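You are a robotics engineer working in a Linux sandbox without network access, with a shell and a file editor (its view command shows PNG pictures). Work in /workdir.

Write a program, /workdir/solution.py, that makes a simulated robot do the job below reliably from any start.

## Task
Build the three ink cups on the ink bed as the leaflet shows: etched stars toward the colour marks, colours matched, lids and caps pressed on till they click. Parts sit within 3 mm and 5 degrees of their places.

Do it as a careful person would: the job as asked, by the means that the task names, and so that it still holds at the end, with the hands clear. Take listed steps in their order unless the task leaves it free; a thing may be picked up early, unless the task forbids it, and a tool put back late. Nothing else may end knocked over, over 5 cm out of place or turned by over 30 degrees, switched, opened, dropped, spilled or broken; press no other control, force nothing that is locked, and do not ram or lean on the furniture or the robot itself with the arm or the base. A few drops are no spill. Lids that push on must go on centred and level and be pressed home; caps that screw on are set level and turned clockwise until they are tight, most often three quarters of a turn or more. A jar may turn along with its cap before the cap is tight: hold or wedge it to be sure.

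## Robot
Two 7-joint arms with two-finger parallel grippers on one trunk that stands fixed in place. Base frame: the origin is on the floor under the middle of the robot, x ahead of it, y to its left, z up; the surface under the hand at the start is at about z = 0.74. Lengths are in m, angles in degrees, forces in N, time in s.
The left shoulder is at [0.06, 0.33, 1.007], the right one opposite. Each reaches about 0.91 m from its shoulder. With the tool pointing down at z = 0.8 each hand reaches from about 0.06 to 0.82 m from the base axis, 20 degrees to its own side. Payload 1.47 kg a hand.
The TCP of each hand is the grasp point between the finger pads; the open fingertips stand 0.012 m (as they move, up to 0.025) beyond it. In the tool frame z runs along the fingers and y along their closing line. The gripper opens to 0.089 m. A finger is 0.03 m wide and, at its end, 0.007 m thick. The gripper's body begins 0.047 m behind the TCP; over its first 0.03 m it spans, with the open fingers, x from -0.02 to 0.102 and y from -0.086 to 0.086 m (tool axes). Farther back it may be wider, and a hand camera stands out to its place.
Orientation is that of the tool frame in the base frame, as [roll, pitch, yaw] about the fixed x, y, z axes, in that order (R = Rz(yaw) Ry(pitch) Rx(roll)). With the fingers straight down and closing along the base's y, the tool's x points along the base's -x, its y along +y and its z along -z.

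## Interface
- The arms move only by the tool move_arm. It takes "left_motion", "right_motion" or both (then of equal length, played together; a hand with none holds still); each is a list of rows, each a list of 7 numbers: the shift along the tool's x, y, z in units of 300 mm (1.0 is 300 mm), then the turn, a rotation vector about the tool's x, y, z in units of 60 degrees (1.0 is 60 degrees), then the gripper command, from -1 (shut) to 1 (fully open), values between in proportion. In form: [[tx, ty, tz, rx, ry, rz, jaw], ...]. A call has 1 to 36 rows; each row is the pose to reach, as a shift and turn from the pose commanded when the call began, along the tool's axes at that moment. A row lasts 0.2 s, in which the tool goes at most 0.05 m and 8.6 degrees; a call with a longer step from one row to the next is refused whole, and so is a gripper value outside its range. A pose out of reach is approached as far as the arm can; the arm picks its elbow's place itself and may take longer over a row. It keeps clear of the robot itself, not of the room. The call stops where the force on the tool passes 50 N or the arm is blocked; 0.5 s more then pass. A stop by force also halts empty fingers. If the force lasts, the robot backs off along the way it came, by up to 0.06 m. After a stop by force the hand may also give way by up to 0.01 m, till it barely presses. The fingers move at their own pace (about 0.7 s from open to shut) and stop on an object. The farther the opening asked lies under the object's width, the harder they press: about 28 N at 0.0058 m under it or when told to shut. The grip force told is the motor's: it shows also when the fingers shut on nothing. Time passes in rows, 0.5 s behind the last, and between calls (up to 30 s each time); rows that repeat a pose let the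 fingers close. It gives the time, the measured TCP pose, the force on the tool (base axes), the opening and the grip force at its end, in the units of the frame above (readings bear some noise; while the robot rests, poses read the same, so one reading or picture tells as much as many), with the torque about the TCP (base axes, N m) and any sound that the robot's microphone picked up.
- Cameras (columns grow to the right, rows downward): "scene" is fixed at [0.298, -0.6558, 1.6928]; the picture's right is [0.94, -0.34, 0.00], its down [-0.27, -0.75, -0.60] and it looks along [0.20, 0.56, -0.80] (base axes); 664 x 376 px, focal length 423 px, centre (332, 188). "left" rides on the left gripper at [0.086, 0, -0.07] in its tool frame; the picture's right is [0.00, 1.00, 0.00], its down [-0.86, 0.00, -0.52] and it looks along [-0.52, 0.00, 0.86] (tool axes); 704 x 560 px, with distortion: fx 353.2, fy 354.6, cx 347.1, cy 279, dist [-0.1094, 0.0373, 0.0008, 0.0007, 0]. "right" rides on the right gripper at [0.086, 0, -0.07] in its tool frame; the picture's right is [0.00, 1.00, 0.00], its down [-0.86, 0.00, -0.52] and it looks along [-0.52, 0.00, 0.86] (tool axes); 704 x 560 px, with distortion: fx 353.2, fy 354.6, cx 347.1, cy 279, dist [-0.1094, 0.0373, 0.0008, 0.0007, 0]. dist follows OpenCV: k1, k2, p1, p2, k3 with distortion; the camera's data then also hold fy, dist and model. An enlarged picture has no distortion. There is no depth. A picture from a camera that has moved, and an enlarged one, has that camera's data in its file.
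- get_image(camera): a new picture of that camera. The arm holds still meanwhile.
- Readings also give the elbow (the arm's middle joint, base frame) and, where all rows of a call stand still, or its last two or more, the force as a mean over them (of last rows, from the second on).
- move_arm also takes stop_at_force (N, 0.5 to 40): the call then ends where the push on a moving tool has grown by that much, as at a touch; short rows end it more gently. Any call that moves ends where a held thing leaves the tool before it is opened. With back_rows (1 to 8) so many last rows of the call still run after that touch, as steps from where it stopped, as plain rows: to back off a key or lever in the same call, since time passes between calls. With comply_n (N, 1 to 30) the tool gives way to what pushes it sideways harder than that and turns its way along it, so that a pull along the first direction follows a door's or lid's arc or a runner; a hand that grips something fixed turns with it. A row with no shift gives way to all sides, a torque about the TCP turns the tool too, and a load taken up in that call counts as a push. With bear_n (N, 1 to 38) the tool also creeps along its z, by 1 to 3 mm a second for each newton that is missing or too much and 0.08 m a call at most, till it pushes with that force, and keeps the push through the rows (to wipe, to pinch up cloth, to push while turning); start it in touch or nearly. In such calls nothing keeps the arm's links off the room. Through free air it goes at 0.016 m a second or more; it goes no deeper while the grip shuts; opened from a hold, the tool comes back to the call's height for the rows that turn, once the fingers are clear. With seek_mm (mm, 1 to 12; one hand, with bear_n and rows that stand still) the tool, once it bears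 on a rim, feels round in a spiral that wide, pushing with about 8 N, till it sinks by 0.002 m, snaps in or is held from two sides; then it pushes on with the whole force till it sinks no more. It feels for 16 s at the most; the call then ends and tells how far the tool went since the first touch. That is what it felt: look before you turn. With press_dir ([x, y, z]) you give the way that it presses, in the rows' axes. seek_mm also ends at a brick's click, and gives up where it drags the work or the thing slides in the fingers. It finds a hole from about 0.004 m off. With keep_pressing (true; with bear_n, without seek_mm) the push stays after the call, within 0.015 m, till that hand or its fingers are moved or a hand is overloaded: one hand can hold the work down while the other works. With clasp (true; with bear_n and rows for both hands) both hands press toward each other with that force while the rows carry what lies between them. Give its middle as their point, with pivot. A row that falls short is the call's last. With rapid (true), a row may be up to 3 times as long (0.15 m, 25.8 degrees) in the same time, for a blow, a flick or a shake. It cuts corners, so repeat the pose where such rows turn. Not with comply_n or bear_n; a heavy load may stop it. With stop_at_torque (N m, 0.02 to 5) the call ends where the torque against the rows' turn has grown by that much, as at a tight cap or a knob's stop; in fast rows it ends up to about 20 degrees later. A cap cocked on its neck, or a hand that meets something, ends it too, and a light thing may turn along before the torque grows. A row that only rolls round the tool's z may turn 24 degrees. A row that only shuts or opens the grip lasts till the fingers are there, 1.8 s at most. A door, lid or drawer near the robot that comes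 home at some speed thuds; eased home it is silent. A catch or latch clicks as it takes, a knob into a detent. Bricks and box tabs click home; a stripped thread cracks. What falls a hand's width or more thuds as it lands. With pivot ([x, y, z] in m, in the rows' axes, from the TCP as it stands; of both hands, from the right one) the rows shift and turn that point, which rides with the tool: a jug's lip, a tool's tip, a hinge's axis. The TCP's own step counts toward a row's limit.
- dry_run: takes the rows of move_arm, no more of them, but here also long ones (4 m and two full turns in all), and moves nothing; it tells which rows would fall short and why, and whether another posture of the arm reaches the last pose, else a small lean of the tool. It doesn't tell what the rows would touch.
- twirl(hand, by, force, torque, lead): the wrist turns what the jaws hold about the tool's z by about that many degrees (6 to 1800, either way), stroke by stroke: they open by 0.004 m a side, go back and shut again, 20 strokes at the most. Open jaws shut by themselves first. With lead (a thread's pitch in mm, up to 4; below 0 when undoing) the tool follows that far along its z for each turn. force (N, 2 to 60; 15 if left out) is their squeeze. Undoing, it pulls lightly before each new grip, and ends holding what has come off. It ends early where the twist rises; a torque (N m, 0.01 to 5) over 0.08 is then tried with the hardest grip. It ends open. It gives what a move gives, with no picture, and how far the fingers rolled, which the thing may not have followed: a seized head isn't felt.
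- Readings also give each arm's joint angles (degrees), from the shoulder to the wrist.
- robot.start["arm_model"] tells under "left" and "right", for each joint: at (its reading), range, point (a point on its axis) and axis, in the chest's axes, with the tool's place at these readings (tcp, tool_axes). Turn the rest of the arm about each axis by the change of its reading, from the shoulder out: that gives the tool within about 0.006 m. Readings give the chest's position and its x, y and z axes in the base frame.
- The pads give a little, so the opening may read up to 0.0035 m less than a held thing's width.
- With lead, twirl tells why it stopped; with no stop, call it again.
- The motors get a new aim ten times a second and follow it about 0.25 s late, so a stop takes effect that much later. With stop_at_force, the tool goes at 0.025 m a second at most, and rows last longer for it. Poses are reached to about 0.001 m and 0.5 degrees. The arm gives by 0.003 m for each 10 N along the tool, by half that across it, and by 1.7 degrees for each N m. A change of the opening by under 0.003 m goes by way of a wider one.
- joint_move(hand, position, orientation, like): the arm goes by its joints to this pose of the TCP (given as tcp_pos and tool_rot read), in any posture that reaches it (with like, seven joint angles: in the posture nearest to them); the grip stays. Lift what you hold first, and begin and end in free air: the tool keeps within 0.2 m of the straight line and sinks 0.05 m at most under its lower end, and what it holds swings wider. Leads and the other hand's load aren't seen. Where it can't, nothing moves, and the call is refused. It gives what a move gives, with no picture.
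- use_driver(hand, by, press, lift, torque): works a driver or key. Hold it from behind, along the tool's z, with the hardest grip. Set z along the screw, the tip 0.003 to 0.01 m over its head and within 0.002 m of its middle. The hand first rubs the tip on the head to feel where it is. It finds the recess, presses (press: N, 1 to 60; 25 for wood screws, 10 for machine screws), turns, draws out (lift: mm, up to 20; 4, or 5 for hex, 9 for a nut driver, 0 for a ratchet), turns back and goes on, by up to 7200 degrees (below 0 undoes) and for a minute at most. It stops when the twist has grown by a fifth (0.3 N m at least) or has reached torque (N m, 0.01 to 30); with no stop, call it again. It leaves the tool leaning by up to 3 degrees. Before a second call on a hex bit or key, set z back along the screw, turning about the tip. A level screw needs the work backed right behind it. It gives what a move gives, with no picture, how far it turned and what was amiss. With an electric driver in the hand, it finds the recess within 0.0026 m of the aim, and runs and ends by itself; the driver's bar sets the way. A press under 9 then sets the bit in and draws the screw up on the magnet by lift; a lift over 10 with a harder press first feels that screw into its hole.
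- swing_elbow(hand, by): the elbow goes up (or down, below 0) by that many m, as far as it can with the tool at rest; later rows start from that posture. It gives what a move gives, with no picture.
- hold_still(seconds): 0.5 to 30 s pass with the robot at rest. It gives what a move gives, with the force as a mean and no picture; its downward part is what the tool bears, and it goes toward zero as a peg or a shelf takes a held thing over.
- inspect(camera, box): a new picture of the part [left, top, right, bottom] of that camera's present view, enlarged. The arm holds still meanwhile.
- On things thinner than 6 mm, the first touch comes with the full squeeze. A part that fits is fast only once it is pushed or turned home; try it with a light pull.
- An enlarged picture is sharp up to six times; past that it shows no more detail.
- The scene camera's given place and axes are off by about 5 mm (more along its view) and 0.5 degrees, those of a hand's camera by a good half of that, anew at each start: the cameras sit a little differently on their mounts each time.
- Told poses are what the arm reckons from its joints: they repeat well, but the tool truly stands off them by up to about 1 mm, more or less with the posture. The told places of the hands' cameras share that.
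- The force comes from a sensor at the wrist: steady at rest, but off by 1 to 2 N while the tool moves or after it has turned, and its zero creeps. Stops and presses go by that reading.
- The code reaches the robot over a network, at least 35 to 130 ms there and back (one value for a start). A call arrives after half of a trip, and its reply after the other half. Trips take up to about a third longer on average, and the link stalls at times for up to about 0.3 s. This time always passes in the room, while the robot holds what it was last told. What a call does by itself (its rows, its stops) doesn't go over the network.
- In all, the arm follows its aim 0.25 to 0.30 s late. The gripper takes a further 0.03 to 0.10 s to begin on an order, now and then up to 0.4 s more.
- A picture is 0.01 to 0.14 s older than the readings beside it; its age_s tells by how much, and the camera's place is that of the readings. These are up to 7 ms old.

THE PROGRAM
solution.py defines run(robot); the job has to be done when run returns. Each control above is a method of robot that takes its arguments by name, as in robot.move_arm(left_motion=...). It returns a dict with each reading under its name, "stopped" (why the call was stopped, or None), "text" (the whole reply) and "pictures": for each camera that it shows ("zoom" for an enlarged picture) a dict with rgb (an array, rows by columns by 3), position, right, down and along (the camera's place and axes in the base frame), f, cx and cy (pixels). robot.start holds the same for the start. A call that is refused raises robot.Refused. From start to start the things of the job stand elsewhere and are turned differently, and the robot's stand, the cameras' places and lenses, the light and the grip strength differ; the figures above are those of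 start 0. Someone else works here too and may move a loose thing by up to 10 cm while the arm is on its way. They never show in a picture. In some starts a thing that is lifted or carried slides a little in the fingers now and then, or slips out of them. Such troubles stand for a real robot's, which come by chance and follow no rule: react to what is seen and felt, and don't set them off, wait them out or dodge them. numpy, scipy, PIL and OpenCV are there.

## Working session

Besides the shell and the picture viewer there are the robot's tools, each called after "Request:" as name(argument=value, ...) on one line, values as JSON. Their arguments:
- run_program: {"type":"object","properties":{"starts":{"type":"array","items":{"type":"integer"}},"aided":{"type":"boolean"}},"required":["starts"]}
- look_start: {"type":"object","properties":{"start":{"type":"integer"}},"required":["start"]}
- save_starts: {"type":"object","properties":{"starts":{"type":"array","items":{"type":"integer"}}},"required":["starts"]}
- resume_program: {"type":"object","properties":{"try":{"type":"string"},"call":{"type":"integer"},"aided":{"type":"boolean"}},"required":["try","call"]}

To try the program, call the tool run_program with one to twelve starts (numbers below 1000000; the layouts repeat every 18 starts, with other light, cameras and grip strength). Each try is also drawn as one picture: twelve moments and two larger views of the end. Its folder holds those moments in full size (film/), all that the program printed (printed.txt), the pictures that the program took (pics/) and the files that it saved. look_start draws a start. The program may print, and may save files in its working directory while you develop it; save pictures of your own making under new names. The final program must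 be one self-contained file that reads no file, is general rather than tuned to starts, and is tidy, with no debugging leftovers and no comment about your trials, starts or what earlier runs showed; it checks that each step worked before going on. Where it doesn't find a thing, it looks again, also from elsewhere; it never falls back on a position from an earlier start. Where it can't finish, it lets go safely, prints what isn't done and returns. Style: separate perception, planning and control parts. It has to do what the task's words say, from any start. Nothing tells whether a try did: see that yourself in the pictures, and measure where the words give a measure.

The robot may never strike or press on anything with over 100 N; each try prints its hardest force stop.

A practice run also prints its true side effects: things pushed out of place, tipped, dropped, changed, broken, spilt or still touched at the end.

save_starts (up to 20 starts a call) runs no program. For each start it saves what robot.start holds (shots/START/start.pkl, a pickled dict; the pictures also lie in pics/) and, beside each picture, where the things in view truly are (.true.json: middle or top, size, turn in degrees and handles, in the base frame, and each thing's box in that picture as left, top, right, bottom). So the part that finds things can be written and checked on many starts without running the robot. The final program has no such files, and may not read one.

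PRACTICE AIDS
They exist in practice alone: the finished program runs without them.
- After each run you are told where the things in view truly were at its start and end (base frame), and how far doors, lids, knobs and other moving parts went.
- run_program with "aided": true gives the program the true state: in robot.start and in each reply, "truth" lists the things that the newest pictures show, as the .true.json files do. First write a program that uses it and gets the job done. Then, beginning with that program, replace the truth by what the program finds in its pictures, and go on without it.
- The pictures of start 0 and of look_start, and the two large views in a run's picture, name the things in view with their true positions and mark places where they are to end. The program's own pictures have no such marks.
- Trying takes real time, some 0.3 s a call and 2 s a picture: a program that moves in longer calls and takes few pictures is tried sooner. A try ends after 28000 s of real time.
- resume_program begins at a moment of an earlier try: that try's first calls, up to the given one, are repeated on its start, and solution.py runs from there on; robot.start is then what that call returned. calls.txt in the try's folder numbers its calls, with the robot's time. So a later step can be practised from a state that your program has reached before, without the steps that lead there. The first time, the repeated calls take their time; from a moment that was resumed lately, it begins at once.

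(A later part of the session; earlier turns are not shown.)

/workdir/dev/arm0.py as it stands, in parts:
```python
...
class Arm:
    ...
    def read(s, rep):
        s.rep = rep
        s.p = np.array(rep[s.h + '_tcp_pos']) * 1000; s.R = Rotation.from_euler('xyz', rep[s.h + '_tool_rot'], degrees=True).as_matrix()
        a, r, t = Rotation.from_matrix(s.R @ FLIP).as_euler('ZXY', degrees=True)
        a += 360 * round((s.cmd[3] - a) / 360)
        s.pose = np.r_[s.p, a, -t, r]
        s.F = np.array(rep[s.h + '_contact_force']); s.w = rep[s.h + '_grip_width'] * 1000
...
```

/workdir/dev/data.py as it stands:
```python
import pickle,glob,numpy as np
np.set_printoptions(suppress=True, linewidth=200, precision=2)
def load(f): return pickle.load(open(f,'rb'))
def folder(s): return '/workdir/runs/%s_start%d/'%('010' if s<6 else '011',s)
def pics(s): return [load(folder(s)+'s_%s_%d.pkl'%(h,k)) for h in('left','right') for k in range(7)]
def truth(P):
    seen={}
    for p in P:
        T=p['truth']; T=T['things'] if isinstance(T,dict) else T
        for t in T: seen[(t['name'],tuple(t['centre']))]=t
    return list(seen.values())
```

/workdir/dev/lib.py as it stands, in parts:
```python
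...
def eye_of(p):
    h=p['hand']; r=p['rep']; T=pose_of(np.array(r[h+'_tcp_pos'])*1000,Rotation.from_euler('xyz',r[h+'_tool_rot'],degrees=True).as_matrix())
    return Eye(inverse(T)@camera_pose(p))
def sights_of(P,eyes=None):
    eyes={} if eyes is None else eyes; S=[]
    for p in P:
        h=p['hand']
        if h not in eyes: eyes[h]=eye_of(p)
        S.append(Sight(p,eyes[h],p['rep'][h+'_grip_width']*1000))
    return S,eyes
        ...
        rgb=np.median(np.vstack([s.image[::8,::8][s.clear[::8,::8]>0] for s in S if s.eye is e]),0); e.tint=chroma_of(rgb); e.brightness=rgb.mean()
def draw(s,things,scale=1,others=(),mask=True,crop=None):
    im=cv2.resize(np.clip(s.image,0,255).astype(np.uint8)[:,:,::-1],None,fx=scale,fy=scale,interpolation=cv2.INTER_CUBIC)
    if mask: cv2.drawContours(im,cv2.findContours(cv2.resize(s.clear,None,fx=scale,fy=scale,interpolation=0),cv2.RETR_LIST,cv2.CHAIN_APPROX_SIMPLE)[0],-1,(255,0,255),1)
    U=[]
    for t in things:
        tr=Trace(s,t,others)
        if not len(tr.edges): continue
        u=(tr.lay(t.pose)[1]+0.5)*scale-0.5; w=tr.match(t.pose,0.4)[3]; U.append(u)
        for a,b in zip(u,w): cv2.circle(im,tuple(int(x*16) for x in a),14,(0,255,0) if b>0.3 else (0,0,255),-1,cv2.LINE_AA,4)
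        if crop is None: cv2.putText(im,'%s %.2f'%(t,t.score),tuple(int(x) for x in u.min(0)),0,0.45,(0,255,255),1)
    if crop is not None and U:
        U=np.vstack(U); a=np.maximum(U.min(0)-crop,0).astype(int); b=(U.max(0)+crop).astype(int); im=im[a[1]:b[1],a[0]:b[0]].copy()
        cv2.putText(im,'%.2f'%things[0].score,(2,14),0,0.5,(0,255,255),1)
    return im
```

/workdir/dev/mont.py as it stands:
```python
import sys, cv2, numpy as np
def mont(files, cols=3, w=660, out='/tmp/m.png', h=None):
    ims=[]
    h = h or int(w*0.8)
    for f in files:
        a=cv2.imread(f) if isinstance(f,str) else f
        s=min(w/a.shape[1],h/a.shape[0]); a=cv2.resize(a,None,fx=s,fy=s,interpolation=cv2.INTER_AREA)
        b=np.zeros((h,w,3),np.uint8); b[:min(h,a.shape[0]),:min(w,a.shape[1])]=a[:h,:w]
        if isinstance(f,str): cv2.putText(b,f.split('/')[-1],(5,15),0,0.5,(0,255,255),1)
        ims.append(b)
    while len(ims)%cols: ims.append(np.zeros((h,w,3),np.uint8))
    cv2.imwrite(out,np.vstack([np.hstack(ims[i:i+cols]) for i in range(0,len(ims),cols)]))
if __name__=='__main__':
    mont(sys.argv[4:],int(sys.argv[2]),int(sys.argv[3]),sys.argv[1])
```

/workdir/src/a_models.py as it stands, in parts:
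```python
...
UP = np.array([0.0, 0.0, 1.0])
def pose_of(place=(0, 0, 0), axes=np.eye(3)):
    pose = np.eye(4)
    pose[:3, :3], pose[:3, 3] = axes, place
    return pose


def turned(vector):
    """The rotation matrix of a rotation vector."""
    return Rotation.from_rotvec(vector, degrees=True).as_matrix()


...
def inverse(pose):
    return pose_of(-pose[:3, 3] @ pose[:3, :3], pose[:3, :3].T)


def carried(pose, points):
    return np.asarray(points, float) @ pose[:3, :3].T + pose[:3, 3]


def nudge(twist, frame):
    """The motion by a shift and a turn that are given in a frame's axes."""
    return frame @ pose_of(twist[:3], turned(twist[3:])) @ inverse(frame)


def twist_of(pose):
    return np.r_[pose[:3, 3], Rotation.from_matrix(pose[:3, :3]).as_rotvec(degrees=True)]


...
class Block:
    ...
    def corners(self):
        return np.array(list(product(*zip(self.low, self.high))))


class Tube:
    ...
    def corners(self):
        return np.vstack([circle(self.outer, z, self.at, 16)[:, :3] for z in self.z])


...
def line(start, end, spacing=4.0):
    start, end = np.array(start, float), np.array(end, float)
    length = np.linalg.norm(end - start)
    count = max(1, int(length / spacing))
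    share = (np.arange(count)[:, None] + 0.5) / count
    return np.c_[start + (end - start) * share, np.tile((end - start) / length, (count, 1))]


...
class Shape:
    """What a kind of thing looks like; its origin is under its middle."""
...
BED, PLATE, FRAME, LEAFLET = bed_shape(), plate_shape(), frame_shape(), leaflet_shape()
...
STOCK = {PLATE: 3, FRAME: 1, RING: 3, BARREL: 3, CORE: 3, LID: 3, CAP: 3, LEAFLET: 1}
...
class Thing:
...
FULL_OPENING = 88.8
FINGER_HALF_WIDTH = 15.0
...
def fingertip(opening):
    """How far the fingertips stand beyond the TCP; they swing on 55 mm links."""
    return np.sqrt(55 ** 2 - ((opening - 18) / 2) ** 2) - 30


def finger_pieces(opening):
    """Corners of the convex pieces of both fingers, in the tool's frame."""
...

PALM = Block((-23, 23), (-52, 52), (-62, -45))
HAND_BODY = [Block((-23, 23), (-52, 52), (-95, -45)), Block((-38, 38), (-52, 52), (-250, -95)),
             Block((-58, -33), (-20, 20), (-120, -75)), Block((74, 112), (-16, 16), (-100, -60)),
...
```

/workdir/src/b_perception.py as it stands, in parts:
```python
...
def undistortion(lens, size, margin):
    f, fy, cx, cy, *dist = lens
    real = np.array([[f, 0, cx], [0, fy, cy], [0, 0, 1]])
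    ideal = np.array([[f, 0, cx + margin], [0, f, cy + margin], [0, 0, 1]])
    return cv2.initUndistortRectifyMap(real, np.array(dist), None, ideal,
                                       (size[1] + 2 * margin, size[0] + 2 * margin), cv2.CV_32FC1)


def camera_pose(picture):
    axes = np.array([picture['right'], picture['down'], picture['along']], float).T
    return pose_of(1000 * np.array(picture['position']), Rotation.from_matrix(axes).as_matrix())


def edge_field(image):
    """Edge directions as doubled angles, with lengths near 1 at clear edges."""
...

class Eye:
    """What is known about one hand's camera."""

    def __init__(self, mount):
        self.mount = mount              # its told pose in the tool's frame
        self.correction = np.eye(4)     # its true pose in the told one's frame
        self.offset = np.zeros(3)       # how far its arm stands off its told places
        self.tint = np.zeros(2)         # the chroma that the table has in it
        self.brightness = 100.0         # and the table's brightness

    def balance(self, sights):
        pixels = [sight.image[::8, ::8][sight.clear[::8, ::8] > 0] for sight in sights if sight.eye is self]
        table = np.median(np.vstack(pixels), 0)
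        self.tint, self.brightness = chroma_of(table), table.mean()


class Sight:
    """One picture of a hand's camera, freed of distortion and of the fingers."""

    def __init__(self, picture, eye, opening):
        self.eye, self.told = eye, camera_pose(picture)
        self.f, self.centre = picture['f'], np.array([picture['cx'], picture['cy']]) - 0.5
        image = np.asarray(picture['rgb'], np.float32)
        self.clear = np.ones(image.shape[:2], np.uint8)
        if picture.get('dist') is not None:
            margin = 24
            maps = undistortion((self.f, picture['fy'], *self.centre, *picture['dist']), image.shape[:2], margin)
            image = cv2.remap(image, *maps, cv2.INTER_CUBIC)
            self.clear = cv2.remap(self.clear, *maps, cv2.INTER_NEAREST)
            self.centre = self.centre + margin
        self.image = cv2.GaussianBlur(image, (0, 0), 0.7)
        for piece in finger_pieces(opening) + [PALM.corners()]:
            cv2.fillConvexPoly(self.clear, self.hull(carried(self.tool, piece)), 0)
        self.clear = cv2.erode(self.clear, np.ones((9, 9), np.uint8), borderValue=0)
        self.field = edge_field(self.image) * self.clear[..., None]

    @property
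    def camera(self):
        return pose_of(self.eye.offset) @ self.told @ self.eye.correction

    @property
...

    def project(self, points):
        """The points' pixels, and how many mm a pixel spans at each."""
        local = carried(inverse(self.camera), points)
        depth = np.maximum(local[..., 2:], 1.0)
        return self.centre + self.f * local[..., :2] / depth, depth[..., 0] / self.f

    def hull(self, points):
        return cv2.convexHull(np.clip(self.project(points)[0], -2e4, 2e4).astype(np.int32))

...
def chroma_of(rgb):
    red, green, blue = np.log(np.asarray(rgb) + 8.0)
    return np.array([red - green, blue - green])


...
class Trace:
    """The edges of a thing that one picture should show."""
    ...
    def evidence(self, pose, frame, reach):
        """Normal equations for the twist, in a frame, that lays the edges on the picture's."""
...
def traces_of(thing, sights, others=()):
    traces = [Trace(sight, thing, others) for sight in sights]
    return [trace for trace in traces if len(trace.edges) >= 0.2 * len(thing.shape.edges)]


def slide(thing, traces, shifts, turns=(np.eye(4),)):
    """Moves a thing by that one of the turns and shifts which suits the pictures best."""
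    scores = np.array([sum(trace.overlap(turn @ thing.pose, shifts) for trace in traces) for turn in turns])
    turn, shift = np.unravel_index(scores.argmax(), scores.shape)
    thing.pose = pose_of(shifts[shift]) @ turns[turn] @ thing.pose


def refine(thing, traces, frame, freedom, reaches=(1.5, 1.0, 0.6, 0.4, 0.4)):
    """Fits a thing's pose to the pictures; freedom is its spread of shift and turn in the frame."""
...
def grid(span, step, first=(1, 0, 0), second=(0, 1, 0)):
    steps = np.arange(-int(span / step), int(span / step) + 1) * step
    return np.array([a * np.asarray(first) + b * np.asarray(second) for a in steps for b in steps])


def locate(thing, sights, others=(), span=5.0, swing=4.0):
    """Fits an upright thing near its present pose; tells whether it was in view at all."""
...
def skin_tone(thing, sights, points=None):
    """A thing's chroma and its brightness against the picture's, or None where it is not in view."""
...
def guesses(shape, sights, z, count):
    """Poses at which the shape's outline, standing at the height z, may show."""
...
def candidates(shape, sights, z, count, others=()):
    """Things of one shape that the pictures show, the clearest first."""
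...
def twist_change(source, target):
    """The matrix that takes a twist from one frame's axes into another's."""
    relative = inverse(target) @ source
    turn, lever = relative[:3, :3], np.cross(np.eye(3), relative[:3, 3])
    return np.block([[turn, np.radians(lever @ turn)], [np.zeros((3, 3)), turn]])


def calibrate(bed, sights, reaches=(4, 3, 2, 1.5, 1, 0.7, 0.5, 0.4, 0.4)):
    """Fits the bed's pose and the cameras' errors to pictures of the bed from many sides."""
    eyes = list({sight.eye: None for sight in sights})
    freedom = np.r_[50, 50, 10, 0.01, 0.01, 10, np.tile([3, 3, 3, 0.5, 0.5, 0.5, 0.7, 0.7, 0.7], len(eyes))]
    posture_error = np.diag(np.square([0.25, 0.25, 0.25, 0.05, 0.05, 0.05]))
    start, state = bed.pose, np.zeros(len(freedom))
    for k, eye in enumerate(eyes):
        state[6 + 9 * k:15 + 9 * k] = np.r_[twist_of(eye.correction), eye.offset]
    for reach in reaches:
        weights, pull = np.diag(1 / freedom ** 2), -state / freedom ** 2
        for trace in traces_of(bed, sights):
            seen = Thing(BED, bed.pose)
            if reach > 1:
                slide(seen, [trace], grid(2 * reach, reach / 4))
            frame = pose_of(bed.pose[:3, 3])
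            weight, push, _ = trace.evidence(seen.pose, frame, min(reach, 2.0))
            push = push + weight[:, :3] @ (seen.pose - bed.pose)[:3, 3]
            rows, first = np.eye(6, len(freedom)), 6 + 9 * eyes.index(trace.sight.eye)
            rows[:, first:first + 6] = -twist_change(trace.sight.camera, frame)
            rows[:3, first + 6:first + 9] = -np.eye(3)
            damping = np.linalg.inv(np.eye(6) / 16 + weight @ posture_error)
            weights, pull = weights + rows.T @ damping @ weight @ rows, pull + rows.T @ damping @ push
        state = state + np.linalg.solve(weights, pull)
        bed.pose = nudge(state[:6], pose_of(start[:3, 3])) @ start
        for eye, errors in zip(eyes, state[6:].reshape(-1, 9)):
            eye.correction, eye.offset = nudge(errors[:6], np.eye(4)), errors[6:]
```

View /tmp/m.png

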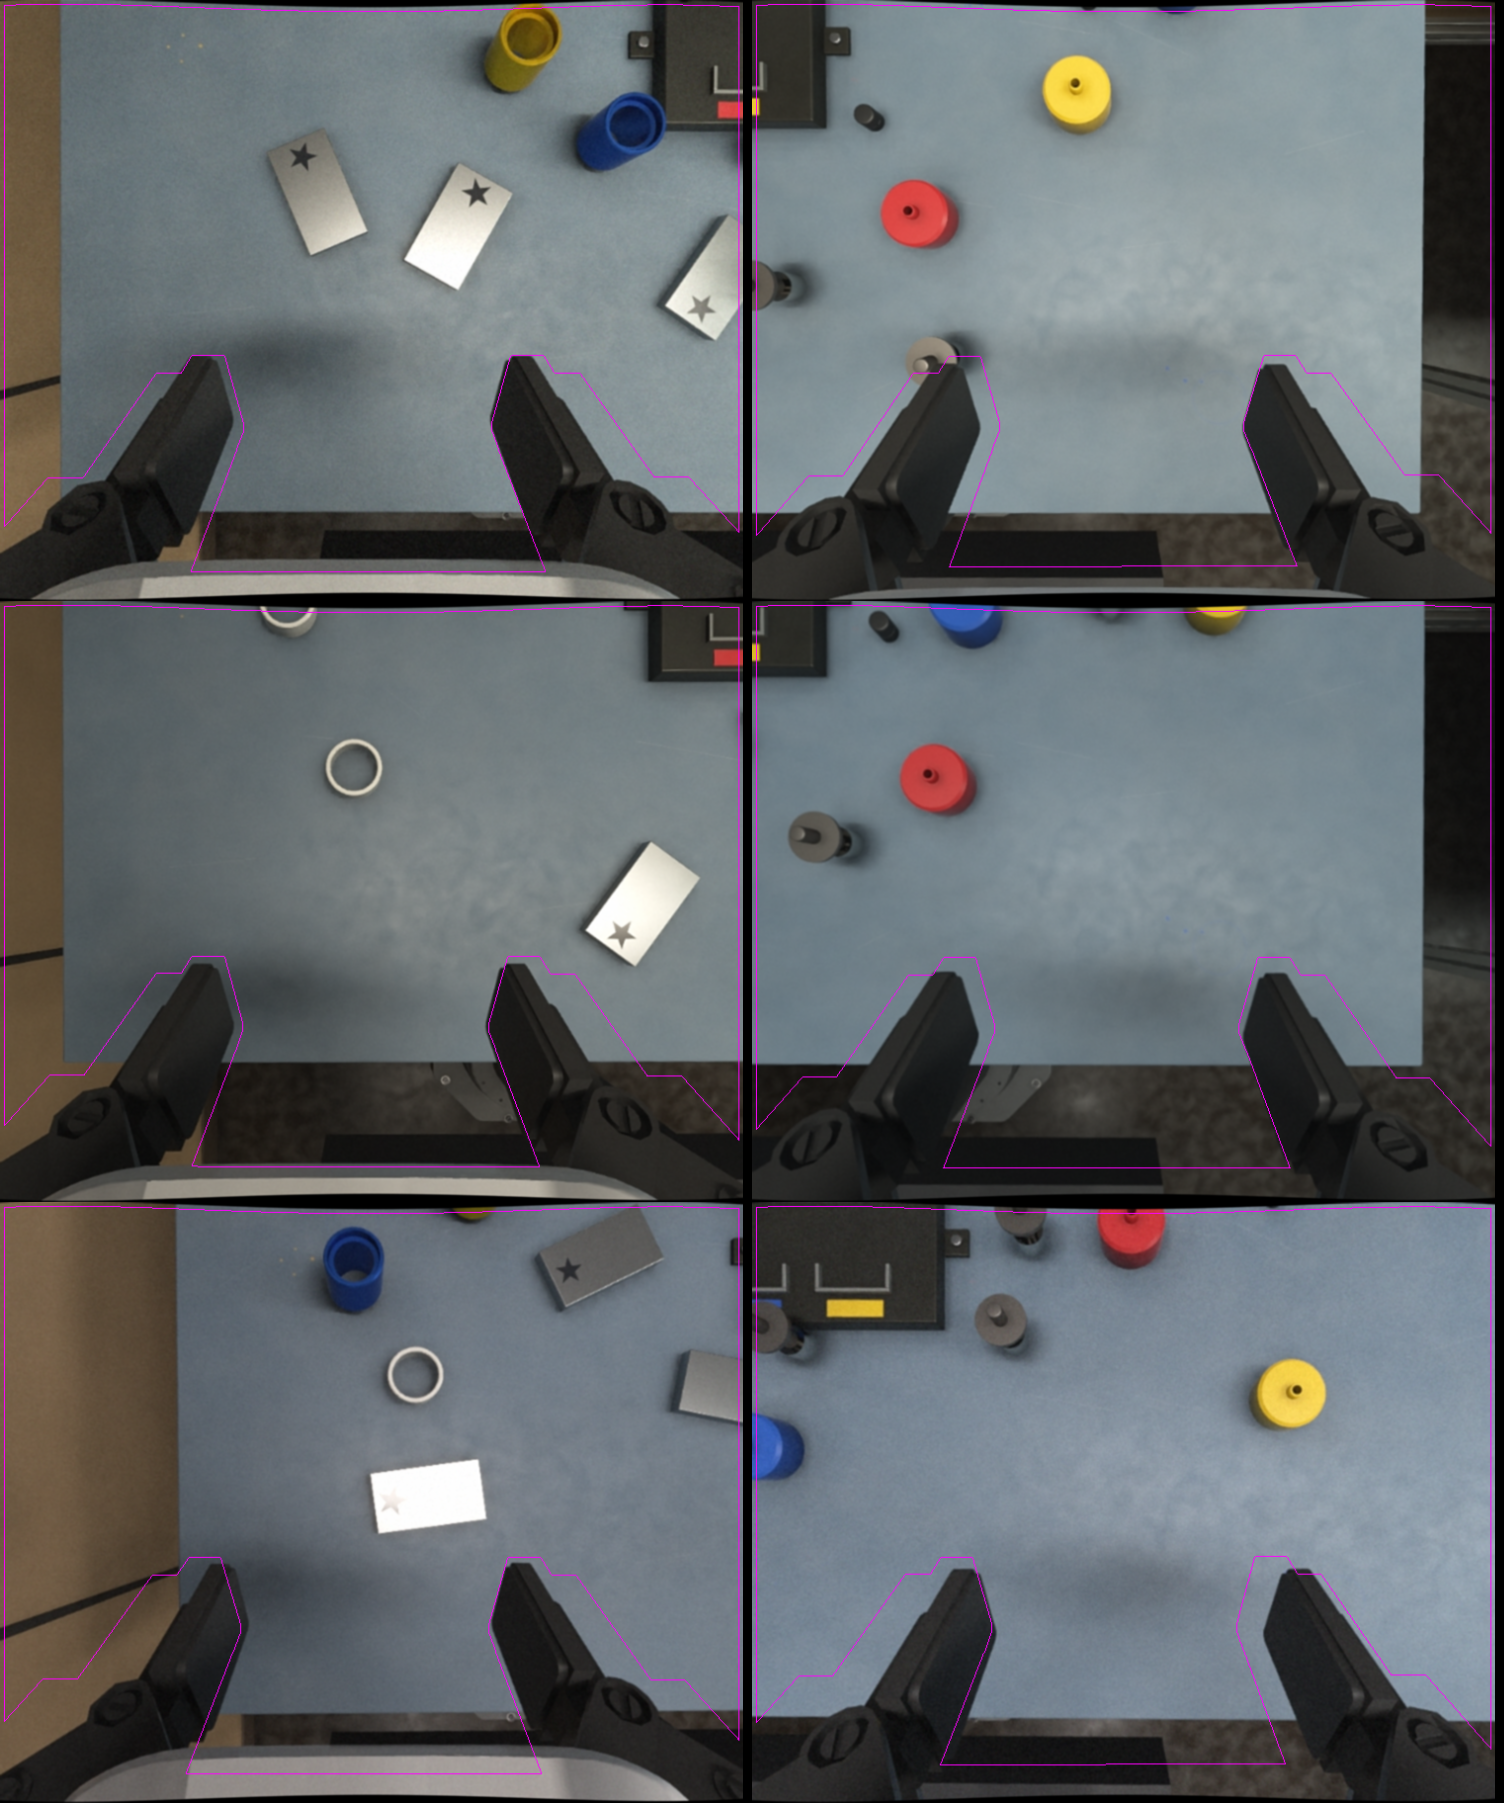

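```bash
cd /workdir/dev; cat > t4.py <<'EOF'
from lib import *
P=pics(0); S,eyes=sights_of(P)
d=pickle.load(open('eyes0.pkl','rb'))
for h in eyes: eyes[h].correction,eyes[h].offset=d[h][1:3]
ims=[]
for g in (S[:7],S[7:]):
    im=np.median([s.image for s in g],0); s=g[0]
    k=5
    big=cv2.resize(np.clip(255*(im/255)**0.6,0,255).astype(np.uint8)[:,:,::-1],None,fx=k,fy=k,interpolation=cv2.INTER_CUBIC)
    pad,tip=44.4,fingertip(88.8)
    for sd in (-1,1):
        for a,b in [((-15,pad,tip),(15,pad,tip)),((-15,pad,tip),(-15,pad,tip-36)),((15,pad,tip),(15,pad,tip-36)),((15,pad,tip),(15,pad+7,tip)),((15,pad+7,tip),(15,pad+7,tip-8))]:
            u=(s.project(carried(s.tool,np.array([a,b])*[1,sd,1]))[0]+.5)*k-.5
            cv2.line(big,tuple(u[0].round().astype(int).tolist()),tuple(u[1].round().astype(int).tolist()),(0,255,0),1)
    ims+= [big[340*k:540*k,100*k:270*k],big[340*k:540*k,470*k:640*k]]
mont(ims,2,700,'/tmp/m.png')
EOF
python3 t4.py
```

```text
/workdir/dev/t4.py:9: RuntimeWarning: invalid value encountered in power
  big=cv2.resize(np.clip(255*(im/255)**0.6,0,255).astype(np.uint8)[:,:,::-1],None,fx=k,fy=k,interpolation=cv2.INTER_CUBIC)
/workdir/dev/t4.py:9: RuntimeWarning: invalid value encountered in cast
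  big=cv2.resize(np.clip(255*(im/255)**0.6,0,255).astype(np.uint8)[:,:,::-1],None,fx=k,fy=k,interpolation=cv2.INTER_CUBIC)
```

View /tmp/m.png

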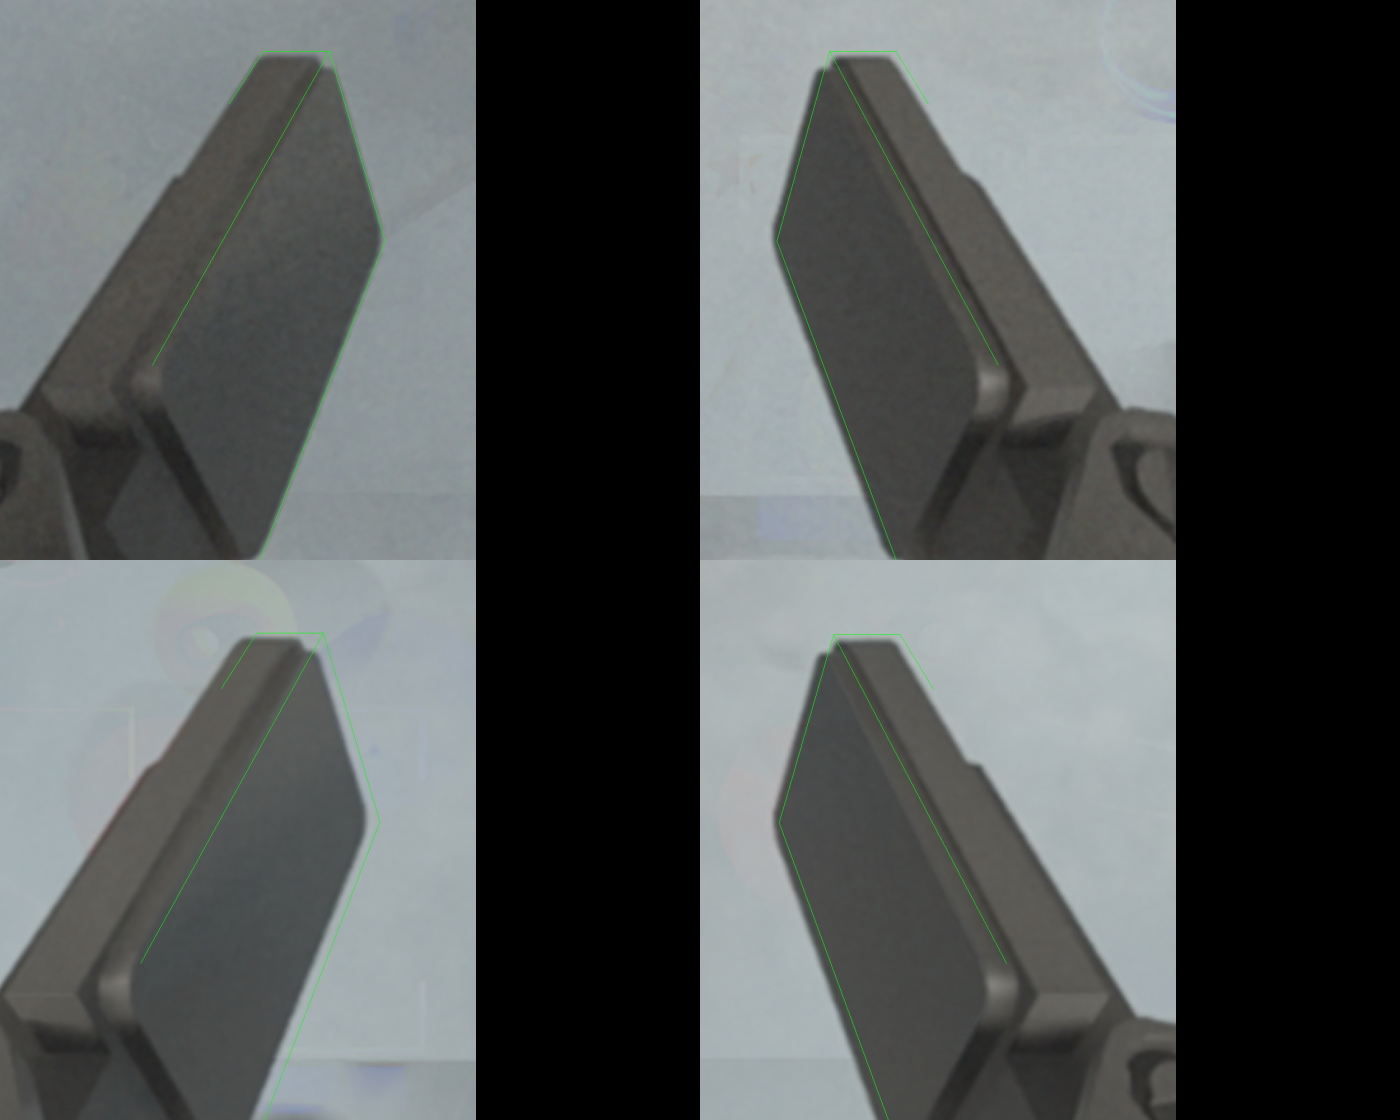

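```bash
cd /workdir; python3 - <<'EOF'
import re
p='src/b_perception.py'; s=open(p).read()
old=s[s.index('class Eye:'):s.index('    def project(self, points):')]
new='''class Eye:
    """What is known about one hand's camera."""

    def __init__(self, mount):
        self.told_mount = mount         # its pose in the tool's frame, as the robot tells it
        self.mount = mount              # and as it was found to be
        self.offset = np.zeros(3)       # how far its arm stands off its told places
        self.tint = np.zeros(2)         # the chroma that the table has in it
        self.brightness = 100.0         # and the table's brightness

    def adjust(self, pictures):
        """Finds its place on the hand and its colour cast from pictures of the table, taken with open fingers."""
        steady = Sight(dict(pictures[0], rgb=np.median([picture['rgb'] for picture in pictures], 0)), self)
        fingers = Thing(FINGERTIPS, steady.tool)
        traces = [Trace(steady, fingers)]
        slide(fingers, traces, np.vstack([grid(6, 0.6) + z * UP for z in np.arange(-6, 6.1, 0.6)]))
        refine(fingers, traces, steady.tool, (3, 3, 3, 0.001, 0.001, 0.001), (0.6, 0.4, 0.3))
        if fingers.score > 0.5:
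            self.mount = inverse(fingers.pose) @ steady.camera
        table = np.median(steady.image[steady.clear > 0], 0)
        self.tint, self.brightness = chroma_of(table), table.mean()


class Sight:
    """One picture of a hand's camera, freed of distortion and, at a given opening, of the fingers."""

    def __init__(self, picture, eye, opening=None):
        self.eye, self.told_tool = eye, camera_pose(picture) @ inverse(eye.told_mount)
        self.f, self.centre = picture['f'], np.array([picture['cx'], picture['cy']]) - 0.5
        image = np.asarray(picture['rgb'], np.float32)
        self.clear = np.ones(image.shape[:2], np.uint8)
        if picture.get('dist') is not None:
            margin = 24
            maps = undistortion((self.f, picture['fy'], *self.centre, *picture['dist']), image.shape[:2], margin)
            image = cv2.remap(image, *maps, cv2.INTER_CUBIC)
            self.clear = cv2.remap(self.clear, *maps, cv2.INTER_NEAREST)
            self.centre = self.centre + margin
        self.image = cv2.GaussianBlur(np.maximum(image, 0), (0, 0), 0.7)
        for piece in [] if opening is None else finger_pieces(opening) + [PALM.corners()]:
            cv2.fillConvexPoly(self.clear, self.hull(carried(self.tool, piece)), 0)
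        self.clear = cv2.erode(self.clear, np.ones((9, 9), np.uint8), borderValue=0)
        self.field = edge_field(self.image) * self.clear[..., None]

    @property
    def tool(self):
        return pose_of(self.eye.offset) @ self.told_tool

    @property
    def camera(self):
        return self.tool @ self.eye.mount

'''
s=s.replace(old,new)
old=s[s.index('def calibrate('):]
new='''def calibrate(bed, sights, reaches=(3, 2, 1.5, 1, 0.7, 0.5, 0.4, 0.4)):
    """Fits the bed's pose and the errors of cameras and arms to pictures of the bed from many sides."""
    eyes = list({sight.eye: None for sight in sights})
    freedom = np.r_[50, 50, 10, 0.01, 0.01, 10, np.tile([0.4, 0.4, 0.4, 0.4, 0.4, 0.4, 0.7, 0.7, 0.7], len(eyes))]
    posture_error = np.diag(np.square([0.25, 0.25, 0.25, 0.05, 0.05, 0.05]))
    start, mounts, state = bed.pose, [eye.mount for eye in eyes], np.zeros(len(freedom))
    for reach in reaches:
        weights, pull = np.diag(1 / freedom ** 2), -state / freedom ** 2
        for trace in traces_of(bed, sights):
            seen = Thing(BED, bed.pose)
            if reach > 1:
                slide(seen, [trace], grid(2 * reach, reach / 4))
            frame = pose_of(bed.pose[:3, 3])
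            weight, push, _ = trace.evidence(seen.pose, frame, min(reach, 2.0))
            push = push + weight[:, :3] @ (seen.pose - bed.pose)[:3, 3]
            rows, first = np.eye(6, len(freedom)), 6 + 9 * eyes.index(trace.sight.eye)
            rows[:, first:first + 6] = -twist_change(trace.sight.tool, frame)
            rows[:3, first + 6:first + 9] = -np.eye(3)
            damping = np.linalg.inv(np.eye(6) + weight @ posture_error)
            weights, pull = weights + rows.T @ damping @ weight @ rows, pull + rows.T @ damping @ push
        state = state + np.linalg.solve(weights, pull)
        bed.pose = nudge(state[:6], pose_of(start[:3, 3])) @ start
        for eye, mount, errors in zip(eyes, mounts, state[6:].reshape(-1, 9)):
            eye.mount, eye.offset = nudge(errors[:6], np.eye(4)) @ mount, errors[6:]
'''
s=s.replace(old,new)
open(p,'w').write(s)
p='src/a_models.py'; s=open(p).read()
s=s.replace('''PALM = Block(''','''def fingertip_shape():
    """The edges of the open fingers that stand out against the table in the hand's own camera."""
    pad, tip, half = FULL_OPENING / 2, fingertip(FULL_OPENING), FINGER_HALF_WIDTH
    strokes = [((-12, pad, tip), (10, pad, tip)), ((-half, pad, tip - 3), (-half, pad, tip - 30)),
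               ((half, pad + 1.5, tip), (half, pad + 5.5, tip))]
    edges = np.vstack([line(*np.multiply(stroke, (1, side, 1)), 0.8) for stroke in strokes for side in (-1, 1)])
    return Shape('fingertips', [PALM], edges, edges[:0], edges[:0, :3], is_round=False)


PALM = Block(''')
s=s.replace('''HAND_BODY = [''','''FINGERTIPS = fingertip_shape()
HAND_BODY = [''')
open(p,'w').write(s)
p='dev/lib.py'; s=open(p).read()
old=s[s.index('def sights_of'):s.index('def draw')]
s=s.replace(old,'''def sights_of(P,eyes=None):
    eyes={} if eyes is None else eyes
    for h in {p['hand'] for p in P}-set(eyes):
        Q=[p for p in P if p['hand']==h]; eyes[h]=eye_of(Q[0]); eyes[h].adjust(Q)
    return [Sight(p,eyes[p['hand']],p['rep'][p['hand']+'_grip_width']*1000) for p in P],eyes
''')
open(p,'w').write(s)
EOF
cd dev; cat > t3.py <<'EOF'
from lib import *
D=[]
for s in range(18):
    P=pics(s); out=[]
    for Q in (P[:7],P[7:]):
        e=eye_of(Q[0]); t0=time.time(); e.adjust(Q); d=(e.mount-e.told_mount)[:3,3]; D.append(np.r_[d,e.mount[:3,3]]); out+=[d,e.mount[:3,3],e.tint,round(e.brightness)]
    print(s,*out)
print(np.mean(D,0),np.std(D,0),time.time()-t0)
EOF
python3 t3.py
```

```text
0 [-0.54  2.19 -2.16] [ 84.48   1.91 -70.11] [-0.05  0.  ] 111 [-1.17  3.67  2.06] [ 84.79   2.51 -66.99] [-0.09  0.02] 129
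1 [ 2.27  2.36 -1.95] [ 87.74   2.52 -70.96] [-0.03  0.02] 96 [-0.29  2.22  3.87] [ 85.99   2.77 -65.23] [-0.12  0.05] 110
2 [ 5.6  -1.88 -6.39] [ 90.46  -1.33 -74.32] [-0.01  0.05] 98 [-1.87 -4.94  4.62] [ 83.92  -3.73 -65.12] [-0.09  0.09] 113
3 [ 3.06 -1.1  -1.27] [ 87.93  -0.42 -69.47] [-0.08  0.04] 110 [ 1.49 -0.13  3.95] [ 87.27   1.02 -65.53] [-0.07  0.01] 126
4 [-2.08 -1.01  7.33] [ 83.25  -1.66 -60.51] [-0.05  0.1 ] 119 [-3.58  3.36  5.04] [ 82.65   2.62 -63.94] [-0.07  0.1 ] 136
5 [ 1.97 -2.57 -0.89] [ 86.86  -2.73 -69.26] [-0.01 -0.01] 95 [ 3.72 -0.09 -6.79] [ 88.19  -0.99 -76.2 ] [-0.05 -0.03] 114
6 [2.02 0.8  0.26] [ 87.49   0.94 -68.16] [-0.09  0.06] 83 [-1.8  -1.67  6.36] [ 84.23  -1.53 -62.46] [-0.04  0.03] 105
7 [ 5.82  0.82 -3.17] [ 90.48   0.97 -71.07] [-0.03  0.07] 106 [ 1.24 -0.07 -2.74] [ 86.24  -0.45 -72.73] [-0.08  0.06] 145
8 [ 3.23  0.11 -5.53] [ 87.84   0.   -74.34] [0.   0.04] 111 [-2.17 -1.72  7.22] [ 82.82  -1.34 -62.54] [-0.11  0.05] 121
9 [ 3.47 -0.88 -4.82] [ 87.77  -1.7  -73.16] [-0.01  0.04] 82 [ 0.26 -0.01  1.82] [ 85.18  -0.26 -68.17] [-0.13  0.08] 102
10 [-2.73 -1.61  0.85] [ 82.52  -1.74 -67.  ] [-0.06  0.06] 103 [-1.54 -3.64  2.34] [ 84.97  -3.87 -66.78] [-0.11  0.06] 123
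11 [-2.71 -1.11  1.91] [ 82.21  -0.78 -66.41] [0.04 0.01] 99 [ 0.17  0.69 -0.3 ] [ 85.17   1.4  -70.23] [-0.09  0.05] 110
12 [ 4.37  0.4  -4.86] [ 89.3    0.14 -72.83] [-0.05  0.04] 84 [ 0.63  2.49 -0.8 ] [ 86.6    1.53 -69.85] [-0.13  0.07] 113
13 [-0.26  0.03 -1.47] [ 84.83  -0.   -70.19] [-0.07  0.08] 137 [3.46 0.49 0.23] [ 88.     1.17 -70.1 ] [-0.12  0.1 ] 126
14 [-0.72  1.24  2.87] [ 84.29   1.23 -64.7 ] [-0.12  0.11] 108 [ 1.08  1.74 -3.25] [ 87.61   0.78 -72.08] [-0.19  0.14] 110
15 [-0.94  1.61 -0.55] [ 83.93   1.4  -68.78] [-0.04  0.07] 87 [ 2.96  0.99 -0.07] [ 88.99   0.08 -68.89] [-0.1  0.1] 111
16 [ 1.84 -1.79 -6.33] [ 87.21  -1.82 -74.54] [-0.03  0.07] 101 [-0.53 -0.07 -3.68] [ 85.8    0.78 -72.69] [-0.1   0.06] 108
17 [ 5.61  0.83 -1.76] [ 90.74   0.88 -70.47] [-0.08  0.05] 109 [-1.09 -2.99 -1.11] [ 83.95  -2.38 -70.92] [-0.12  0.05] 125
[  0.84  -0.03  -0.25  86.16  -0.06 -69.08] [2.52 1.9  3.77 2.32 1.72 3.7 ] 0.218491792678833
```

```bash
cd /workdir; python3 - <<'EOF'
p='src/b_perception.py'; s=open(p).read()
s=s.replace("""        slide(fingers, traces, np.vstack([grid(6, 0.6) + z * UP for z in np.arange(-6, 6.1, 0.6)]))
""","""        right, down, along = steady.camera[:3, :3].T
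        slide(fingers, traces, np.vstack([grid(7, 0.55, right, down) + along * depth for depth in range(-14, 15)]))
""")
open(p,'w').write(s)
EOF
cd dev; cat > t2.py <<'EOF'
from lib import *
P0=pics(0); C0=[load('/workdir/runs/006_start0/cal_%s_%d.pkl'%(h,k)) for h in('left','right') for k in range(11)]
for k in (0.99,0.995,1,1.005,1.01):
    P=[dict(p,f=p['f']*k,fy=p['fy']*k) for p in P0]; C=[dict(p,f=p['f']*k,fy=p['fy']*k) for p in C0]
    S,eyes=sights_of(P); SC,_=sights_of(C,eyes); m0={h:e.mount for h,e in eyes.items()}
    bed=candidates(BED,S[:7],756,2)[0]
    calibrate(bed,S+SC); print(k,'bed',twist_of(bed.pose))
    for h,e in eyes.items(): print('  ',h,twist_of(e.mount@inverse(m0[h])),e.offset)
    R=[]
    for s in S+SC:
        b=Thing(BED,bed.pose); tr=traces_of(b,[s])
        if tr and len(tr[0].edges)>0.6*len(BED.edges): refine(b,tr,pose_of(b.pose[:3,3]),(3,3,3,.01,.01,1)); R.append(np.r_[(twist_of(b.pose)-twist_of(bed.pose))[[0,1,2,5]],b.score,s.camera[2,3]-756])
    R=np.array(R); print('   rms',np.sqrt((R[:,:4]**2).mean(0)),R[:,4].mean().round(3),'dz/h',np.polyfit(R[:,5],R[:,2],1)*[100,1])
EOF
python3 t2.py
```

```text
0.99 bed [650.19   0.32 755.41   0.     0.01  -0.01]
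   left [-1.03 -0.27  0.42  0.01 -0.25 -0.11] [0.17 0.44 0.12]
   right [-0.61 -1.28  0.09 -0.12 -0.35 -0.26] [-0.17 -0.44 -0.12]
   rms [0.23 0.41 0.59 0.03] 0.9 dz/h [ 1.07 -2.45]
0.995 bed [650.23   0.33 754.95   0.     0.01  -0.  ]
   left [-0.83 -0.37  0.36 -0.02 -0.27 -0.13] [0.17 0.42 0.13]
   right [-0.35 -1.19  0.02 -0.09 -0.37 -0.25] [-0.17 -0.42 -0.12]
   rms [0.21 0.39 0.44 0.03] 0.905 dz/h [ 0.73 -1.67]
1 bed [650.27   0.34 754.47   0.     0.01   0.  ]
   left [-0.62 -0.46  0.29 -0.05 -0.29 -0.15] [0.17 0.41 0.12]
   right [-0.08 -1.11 -0.06 -0.06 -0.4  -0.24] [-0.17 -0.41 -0.12]
   rms [0.21 0.37 0.32 0.03] 0.907 dz/h [ 0.37 -0.85]
1.005 bed [650.31   0.35 754.     0.     0.01   0.01]
   left [-0.38 -0.54  0.22 -0.07 -0.32 -0.17] [0.17 0.4  0.1 ]
   right [ 0.21 -1.03 -0.15 -0.03 -0.43 -0.23] [-0.17 -0.4  -0.09]
   rms [0.24 0.35 0.27 0.03] 0.908 dz/h [-0.02  0.03]
1.01 bed [650.35   0.36 753.55   0.     0.01   0.01]
   left [-0.12 -0.62  0.13 -0.1  -0.34 -0.18] [0.17 0.39 0.1 ]
   right [ 0.46 -0.93 -0.25 -0.   -0.45 -0.21] [-0.17 -0.39 -0.08]
   rms [0.28 0.34 0.36 0.04] 0.907 dz/h [-0.39  0.88]
```

```bash
cd /workdir; python3 - <<'EOF'
p='src/b_perception.py'; s=open(p).read()
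s=s.replace("""        self.offset = np.zeros(3)       # how far its arm stands off its told places
""","""        self.offset = np.zeros(3)       # how far the hand stands off its told places, in the base frame
        self.shift = np.zeros(3)        # and further in its own frame
""")
s=s.replace("""        return pose_of(self.eye.offset) @ self.told_tool
""","""        return pose_of(self.eye.offset) @ self.told_tool @ pose_of(self.eye.shift)
""")
s=s.replace("np.tile([0.4, 0.4, 0.4, 0.4, 0.4, 0.4, 0.7, 0.7, 0.7], len(eyes))","np.tile([0.7, 0.7, 0.7, 0.4, 0.4, 0.4, 0.7, 0.7, 0.7], len(eyes))")
s=s.replace("""            eye.mount, eye.offset = nudge(errors[:6], np.eye(4)) @ mount, errors[6:]
""","""            eye.shift, eye.mount, eye.offset = errors[:3], pose_of(axes=turned(errors[3:6])) @ mount, errors[6:]
""")
open(p,'w').write(s)
EOF
cd dev; cat > t5.py <<'EOF'
from lib import *
for s in range(18):
    P=pics(s); S,eyes=sights_of(P); T=truth(P)
    bed=candidates(BED,S,756,2)[0]; calibrate(bed,S)
    tb=[t for t in T if 'bed' in t['name']]
    out={}
    for sh in (PLATE,RING,LID):
        Z=[]
        for c in candidates(sh,S,740,5)[:3]:
            refine(c,traces_of(c,S),pose_of(c.pose[:3,3]),(10,10,10,.001,.001,5),(1,1,.6,.4,.4)); Z.append(c.pose[2,3])
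        out[sh.name]=np.round(Z,1).tolist()
    print(s,twist_of(bed.pose)[[0,1,2,5]],[(t['centre'],t['yaw']) for t in tb],out,flush=True)
EOF
time python3 t5.py
```

```text
0 [650.72  -0.34 755.12   0.02] [] {'plate': [738.4, 738.0, 738.5], 'ring': [739.1, 739.1, 739.3], 'lid': [739.4, 739.4, 739.8]}
1 [700.63  -0.73 754.53  -0.11] [] {'plate': [738.6, 738.3, 738.8], 'ring': [738.9, 738.2, 738.6], 'lid': [739.1, 739.5, 738.8]}
2 [650.8  -99.61 754.81   0.04] [] {'plate': [738.9, 738.1, 738.8], 'ring': [738.0, 738.7, 740.3], 'lid': [739.3, 739.7, 739.1]}
3 [649.97 100.09 754.37   0.01] [] {'plate': [738.2, 738.5, 738.3], 'ring': [738.9, 738.8, 738.5], 'lid': [739.1, 739.5, 739.3]}
4 [ 650.03 -100.31  754.49   -0.  ] [] {'plate': [738.7, 738.6, 738.1], 'ring': [738.7, 738.5, 739.0], 'lid': [739.5, 739.5, 739.2]}
5 [ 649.83 -100.82  754.44   -0.05] [] {'plate': [738.2, 738.3, 742.1], 'ring': [738.8, 737.8, 737.9], 'lid': [739.6, 739.6, 738.8]}
6 [650.53   0.08 754.8   -0.04] [] {'plate': [738.8, 740.1, 738.8], 'ring': [739.7, 738.4, 738.6], 'lid': [739.1, 739.3, 739.1]}
7 [649.86  -0.11 754.65  -0.08] [] {'plate': [738.5, 738.4, 737.6], 'ring': [738.9, 738.6, 738.7], 'lid': [739.7, 739.1, 739.0]}
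8 [ 650.38 -100.04  754.07   -0.01] [] {'plate': [748.0, 749.0], 'ring': [], 'lid': [739.0, 739.1, 738.8]}
9 [ 649.54 -100.57  753.5    -0.04] [] {'plate': [738.2, 739.3, 738.4], 'ring': [738.3, 738.8, 738.4], 'lid': [739.1, 738.6, 738.8]}
10 [650.32   0.1  754.71   0.  ] [] {'plate': [738.8, 738.9, 738.7], 'ring': [739.3, 739.0, 739.0], 'lid': [739.8, 739.9, 740.5]}
11 [650.18   0.75 754.73   0.05] [] {'plate': [738.9, 737.4, 738.7], 'ring': [739.0, 738.5, 738.6], 'lid': [738.9, 739.6, 739.3]}
12 [650.15   0.49 754.35   0.2 ] [] {'plate': [738.3, 737.9, 737.3], 'ring': [738.7, 738.6, 737.6], 'lid': [738.4, 739.0, 738.9]}
13 [650.56  -0.14 754.4   -0.01] [] {'plate': [738.1, 738.1, 738.3], 'ring': [738.6, 738.3, 738.5], 'lid': [739.6, 739.2, 739.1]}
14 [650.02  -0.27 754.64  -0.06] [] {'plate': [739.1, 739.6, 738.6], 'ring': [738.6, 739.0, 738.6], 'lid': [739.6, 739.5, 739.3]}
15 [ 649.75 -200.36  754.03   -0.05] [] {'plate': [737.8, 740.3], 'ring': [738.4, 738.6, 737.8], 'lid': [739.4, 739.3, 739.2]}
16 [ 650.04 -100.48  754.39   -0.07] [] {'plate': [738.9, 738.1, 738.7], 'ring': [738.5, 738.5, 738.0], 'lid': [739.9, 739.5, 737.8]}
17 [650.19   0.05 754.88   0.02] [] {'plate': [738.3, 739.4, 738.1], 'ring': [738.8, 738.7, 738.7], 'lid': [740.4, 739.6, 739.2]}
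real	2m23.952s
user	2m23.998s
sys	0m5.019s
```

```bash
cd /workdir; python3 - <<'EOF'
p='src/a_models.py'; s=open(p).read()
s=s.replace("""    pad, tip, half = FULL_OPENING / 2, fingertip(FULL_OPENING), FINGER_HALF_WIDTH
""","""    rounding = 0.4
    pad, tip, half = FULL_OPENING / 2 + rounding, fingertip(FULL_OPENING) - rounding, FINGER_HALF_WIDTH - rounding
""").replace("((half, pad + 1.5, tip), (half, pad + 5.5, tip))","((half, pad + 1.2, tip), (half, pad + 5, tip))")
open(p,'w').write(s)
EOF
cd dev; cat > t6.py <<'EOF'
from lib import *
s=int(sys.argv[1]); P=pics(s); S,eyes=sights_of(P); print([(e.tint,e.brightness) for e in eyes.values()])
bed=candidates(BED,S,756,2)[0]; calibrate(bed,S); print(twist_of(bed.pose)); z=bed.pose[2,3]-16
all=[bed]
for sh,n in STOCK.items():
    C=[]
    for pose in guesses(sh,S,z,n+3):
        t=Thing(sh,pose)
        if locate(t,S,(),5): C.append(t)
    print(sh.name,[(c.pose[:2,3].round().tolist(),round(c.score,2),np.round(skin_tone(c,S),2).tolist() if skin_tone(c,S) is not None else None) for c in C]); all+=C[:n]
mont([draw(S[i],all) for i in (0,1,2,3,4,5,9,10,12)],3,660,'/tmp/m.png')
EOF
python3 t6.py 8
```

```text
[(array([-0.11,  0.05], dtype=float32), np.float32(120.64304)), (array([0.  , 0.04], dtype=float32), np.float32(111.144875))]
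[ 650.73 -100.03  755.68    0.      0.     -0.01]
plate [([562.0, 240.0], np.float64(0.65), [-0.009999999776482582, -0.07000000029802322, 1.059999942779541]), ([657.0, 400.0], np.float64(0.62), [-0.019999999552965164, -0.07000000029802322, 0.7799999713897705]), ([492.0, 150.0], np.float64(0.69), [0.0, -0.07000000029802322, 1.5199999809265137]), ([198.0, -30.0], np.float64(0.22), [0.10000000149011612, -0.05000000074505806, 0.14000000059604645]), ([198.0, -58.0], np.float64(0.24), [0.10000000149011612, -0.05999999865889549, 0.14000000059604645]), ([200.0, -158.0], np.float64(0.22), [0.09000000357627869, -0.05999999865889549, 0.14000000059604645])]
frame [([784.0, -184.0], np.float64(0.79), [0.10999999940395355, -0.10000000149011612, 1.350000023841858]), ([773.0, -97.0], np.float64(0.53), [0.10999999940395355, -0.10000000149011612, 1.2599999904632568]), ([794.0, -271.0], np.float64(0.51), [0.10000000149011612, -0.10000000149011612, 1.1399999856948853]), ([763.0, -9.0], np.float64(0.27), [-0.009999999776482582, -0.029999999329447746, 1.1699999570846558])]
ring [([490.0, 31.0], np.float64(0.84), [-0.0, -0.07000000029802322, 2.0999999046325684]), ([380.0, 111.0], np.float64(0.77), [-0.0, -0.07000000029802322, 2.049999952316284]), ([451.0, 427.0], np.float64(0.83), [-0.0, -0.07999999821186066, 1.8200000524520874]), ([659.0, -450.0], np.float64(0.2), [0.9900000095367432, -0.05999999865889549, 0.75]), ([445.0, 333.0], np.float64(0.25), [0.699999988079071, 0.029999999329447746, 0.47999998927116394]), ([447.0, 353.0], np.float64(0.24), [0.28999999165534973, -0.0, 0.5199999809265137])]
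barrel [([791.0, 220.0], np.float64(0.65), [0.18000000715255737, -1.3799999952316284, 1.0499999523162842]), ([444.0, 339.0], np.float64(0.76), [1.1699999570846558, -0.009999999776482582, 0.8299999833106995]), ([794.0, 327.0], np.float64(0.69), [-0.5400000214576721, 0.5699999928474426, 0.5600000023841858]), ([657.0, -447.0], np.float64(0.23), [0.800000011920929, -0.07999999821186066, 1.059999942779541]), ([536.0, -479.0], np.float64(0.17), [0.03999999910593033, -0.019999999552965164, 1.0399999618530273]), ([366.0, -383.0], np.float64(0.19), [0.029999999329447746, -0.05000000074505806, 1.0700000524520874])]
core [([539.0, -482.0], np.float64(0.53), [0.15000000596046448, -0.11999999731779099, 1.2400000095367432]), ([440.0, 340.0], np.float64(0.33), [0.7400000095367432, 0.019999999552965164, 0.36000001430511475]), ([791.0, 217.0], np.float64(0.27), [0.18000000715255737, -1.0800000429153442, 0.5]), ([552.0, -56.0], np.float64(0.51), [0.15000000596046448, -0.12999999523162842, 0.9300000071525574]), ([798.0, 328.0], np.float64(0.3), [-0.38999998569488525, 0.6100000143051147, 0.3700000047683716]), ([366.0, -388.0], np.float64(0.58), [0.12999999523162842, -0.11999999731779099, 1.1299999952316284])]
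lid [([399.0, -251.0], np.float64(0.64), [0.20999999344348907, -0.8199999928474426, 1.3899999856948853]), ([660.0, -445.0], np.float64(0.69), [0.8999999761581421, -0.07000000029802322, 0.9800000190734863]), ([563.0, -364.0], np.float64(0.59), [-0.2199999988079071, 0.4300000071525574, 1.0199999809265137]), ([447.0, 344.0], np.float64(0.26), [0.699999988079071, 0.029999999329447746, 0.4000000059604645]), ([798.0, 330.0], np.float64(0.29), [-0.5099999904632568, 0.5299999713897705, 0.4399999976158142]), ([493.0, 32.0], np.float64(0.26), [-0.03999999910593033, -0.009999999776482582, 1.1799999475479126])]
cap [([784.0, -419.0], np.float64(0.82), [0.10000000149011612, -0.07999999821186066, 0.550000011920929]), ([542.0, -151.0], np.float64(0.69), [0.10999999940395355, -0.07999999821186066, 0.6100000143051147]), ([432.0, -181.0], np.float64(0.7), [0.10999999940395355, -0.07999999821186066, 0.8299999833106995]), ([1033.0, -35.0], np.float64(0.26), [0.029999999329447746, -0.14000000059604645, 0.8500000238418579]), ([335.0, -809.0], np.float64(0.38), [0.14000000059604645, -0.15000000596046448, 0.49000000953674316]), ([916.0, -92.0], np.float64(0.36), [0.3400000035762787, 0.1899999976158142, 0.7400000095367432])]
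leaflet [([225.0, -114.0], np.float64(0.21), [-0.0, 0.009999999776482582, 0.949999988079071]), ([215.0, -188.0], np.float64(0.14), [0.18000000715255737, -0.15000000596046448, 0.3100000023841858])]
```

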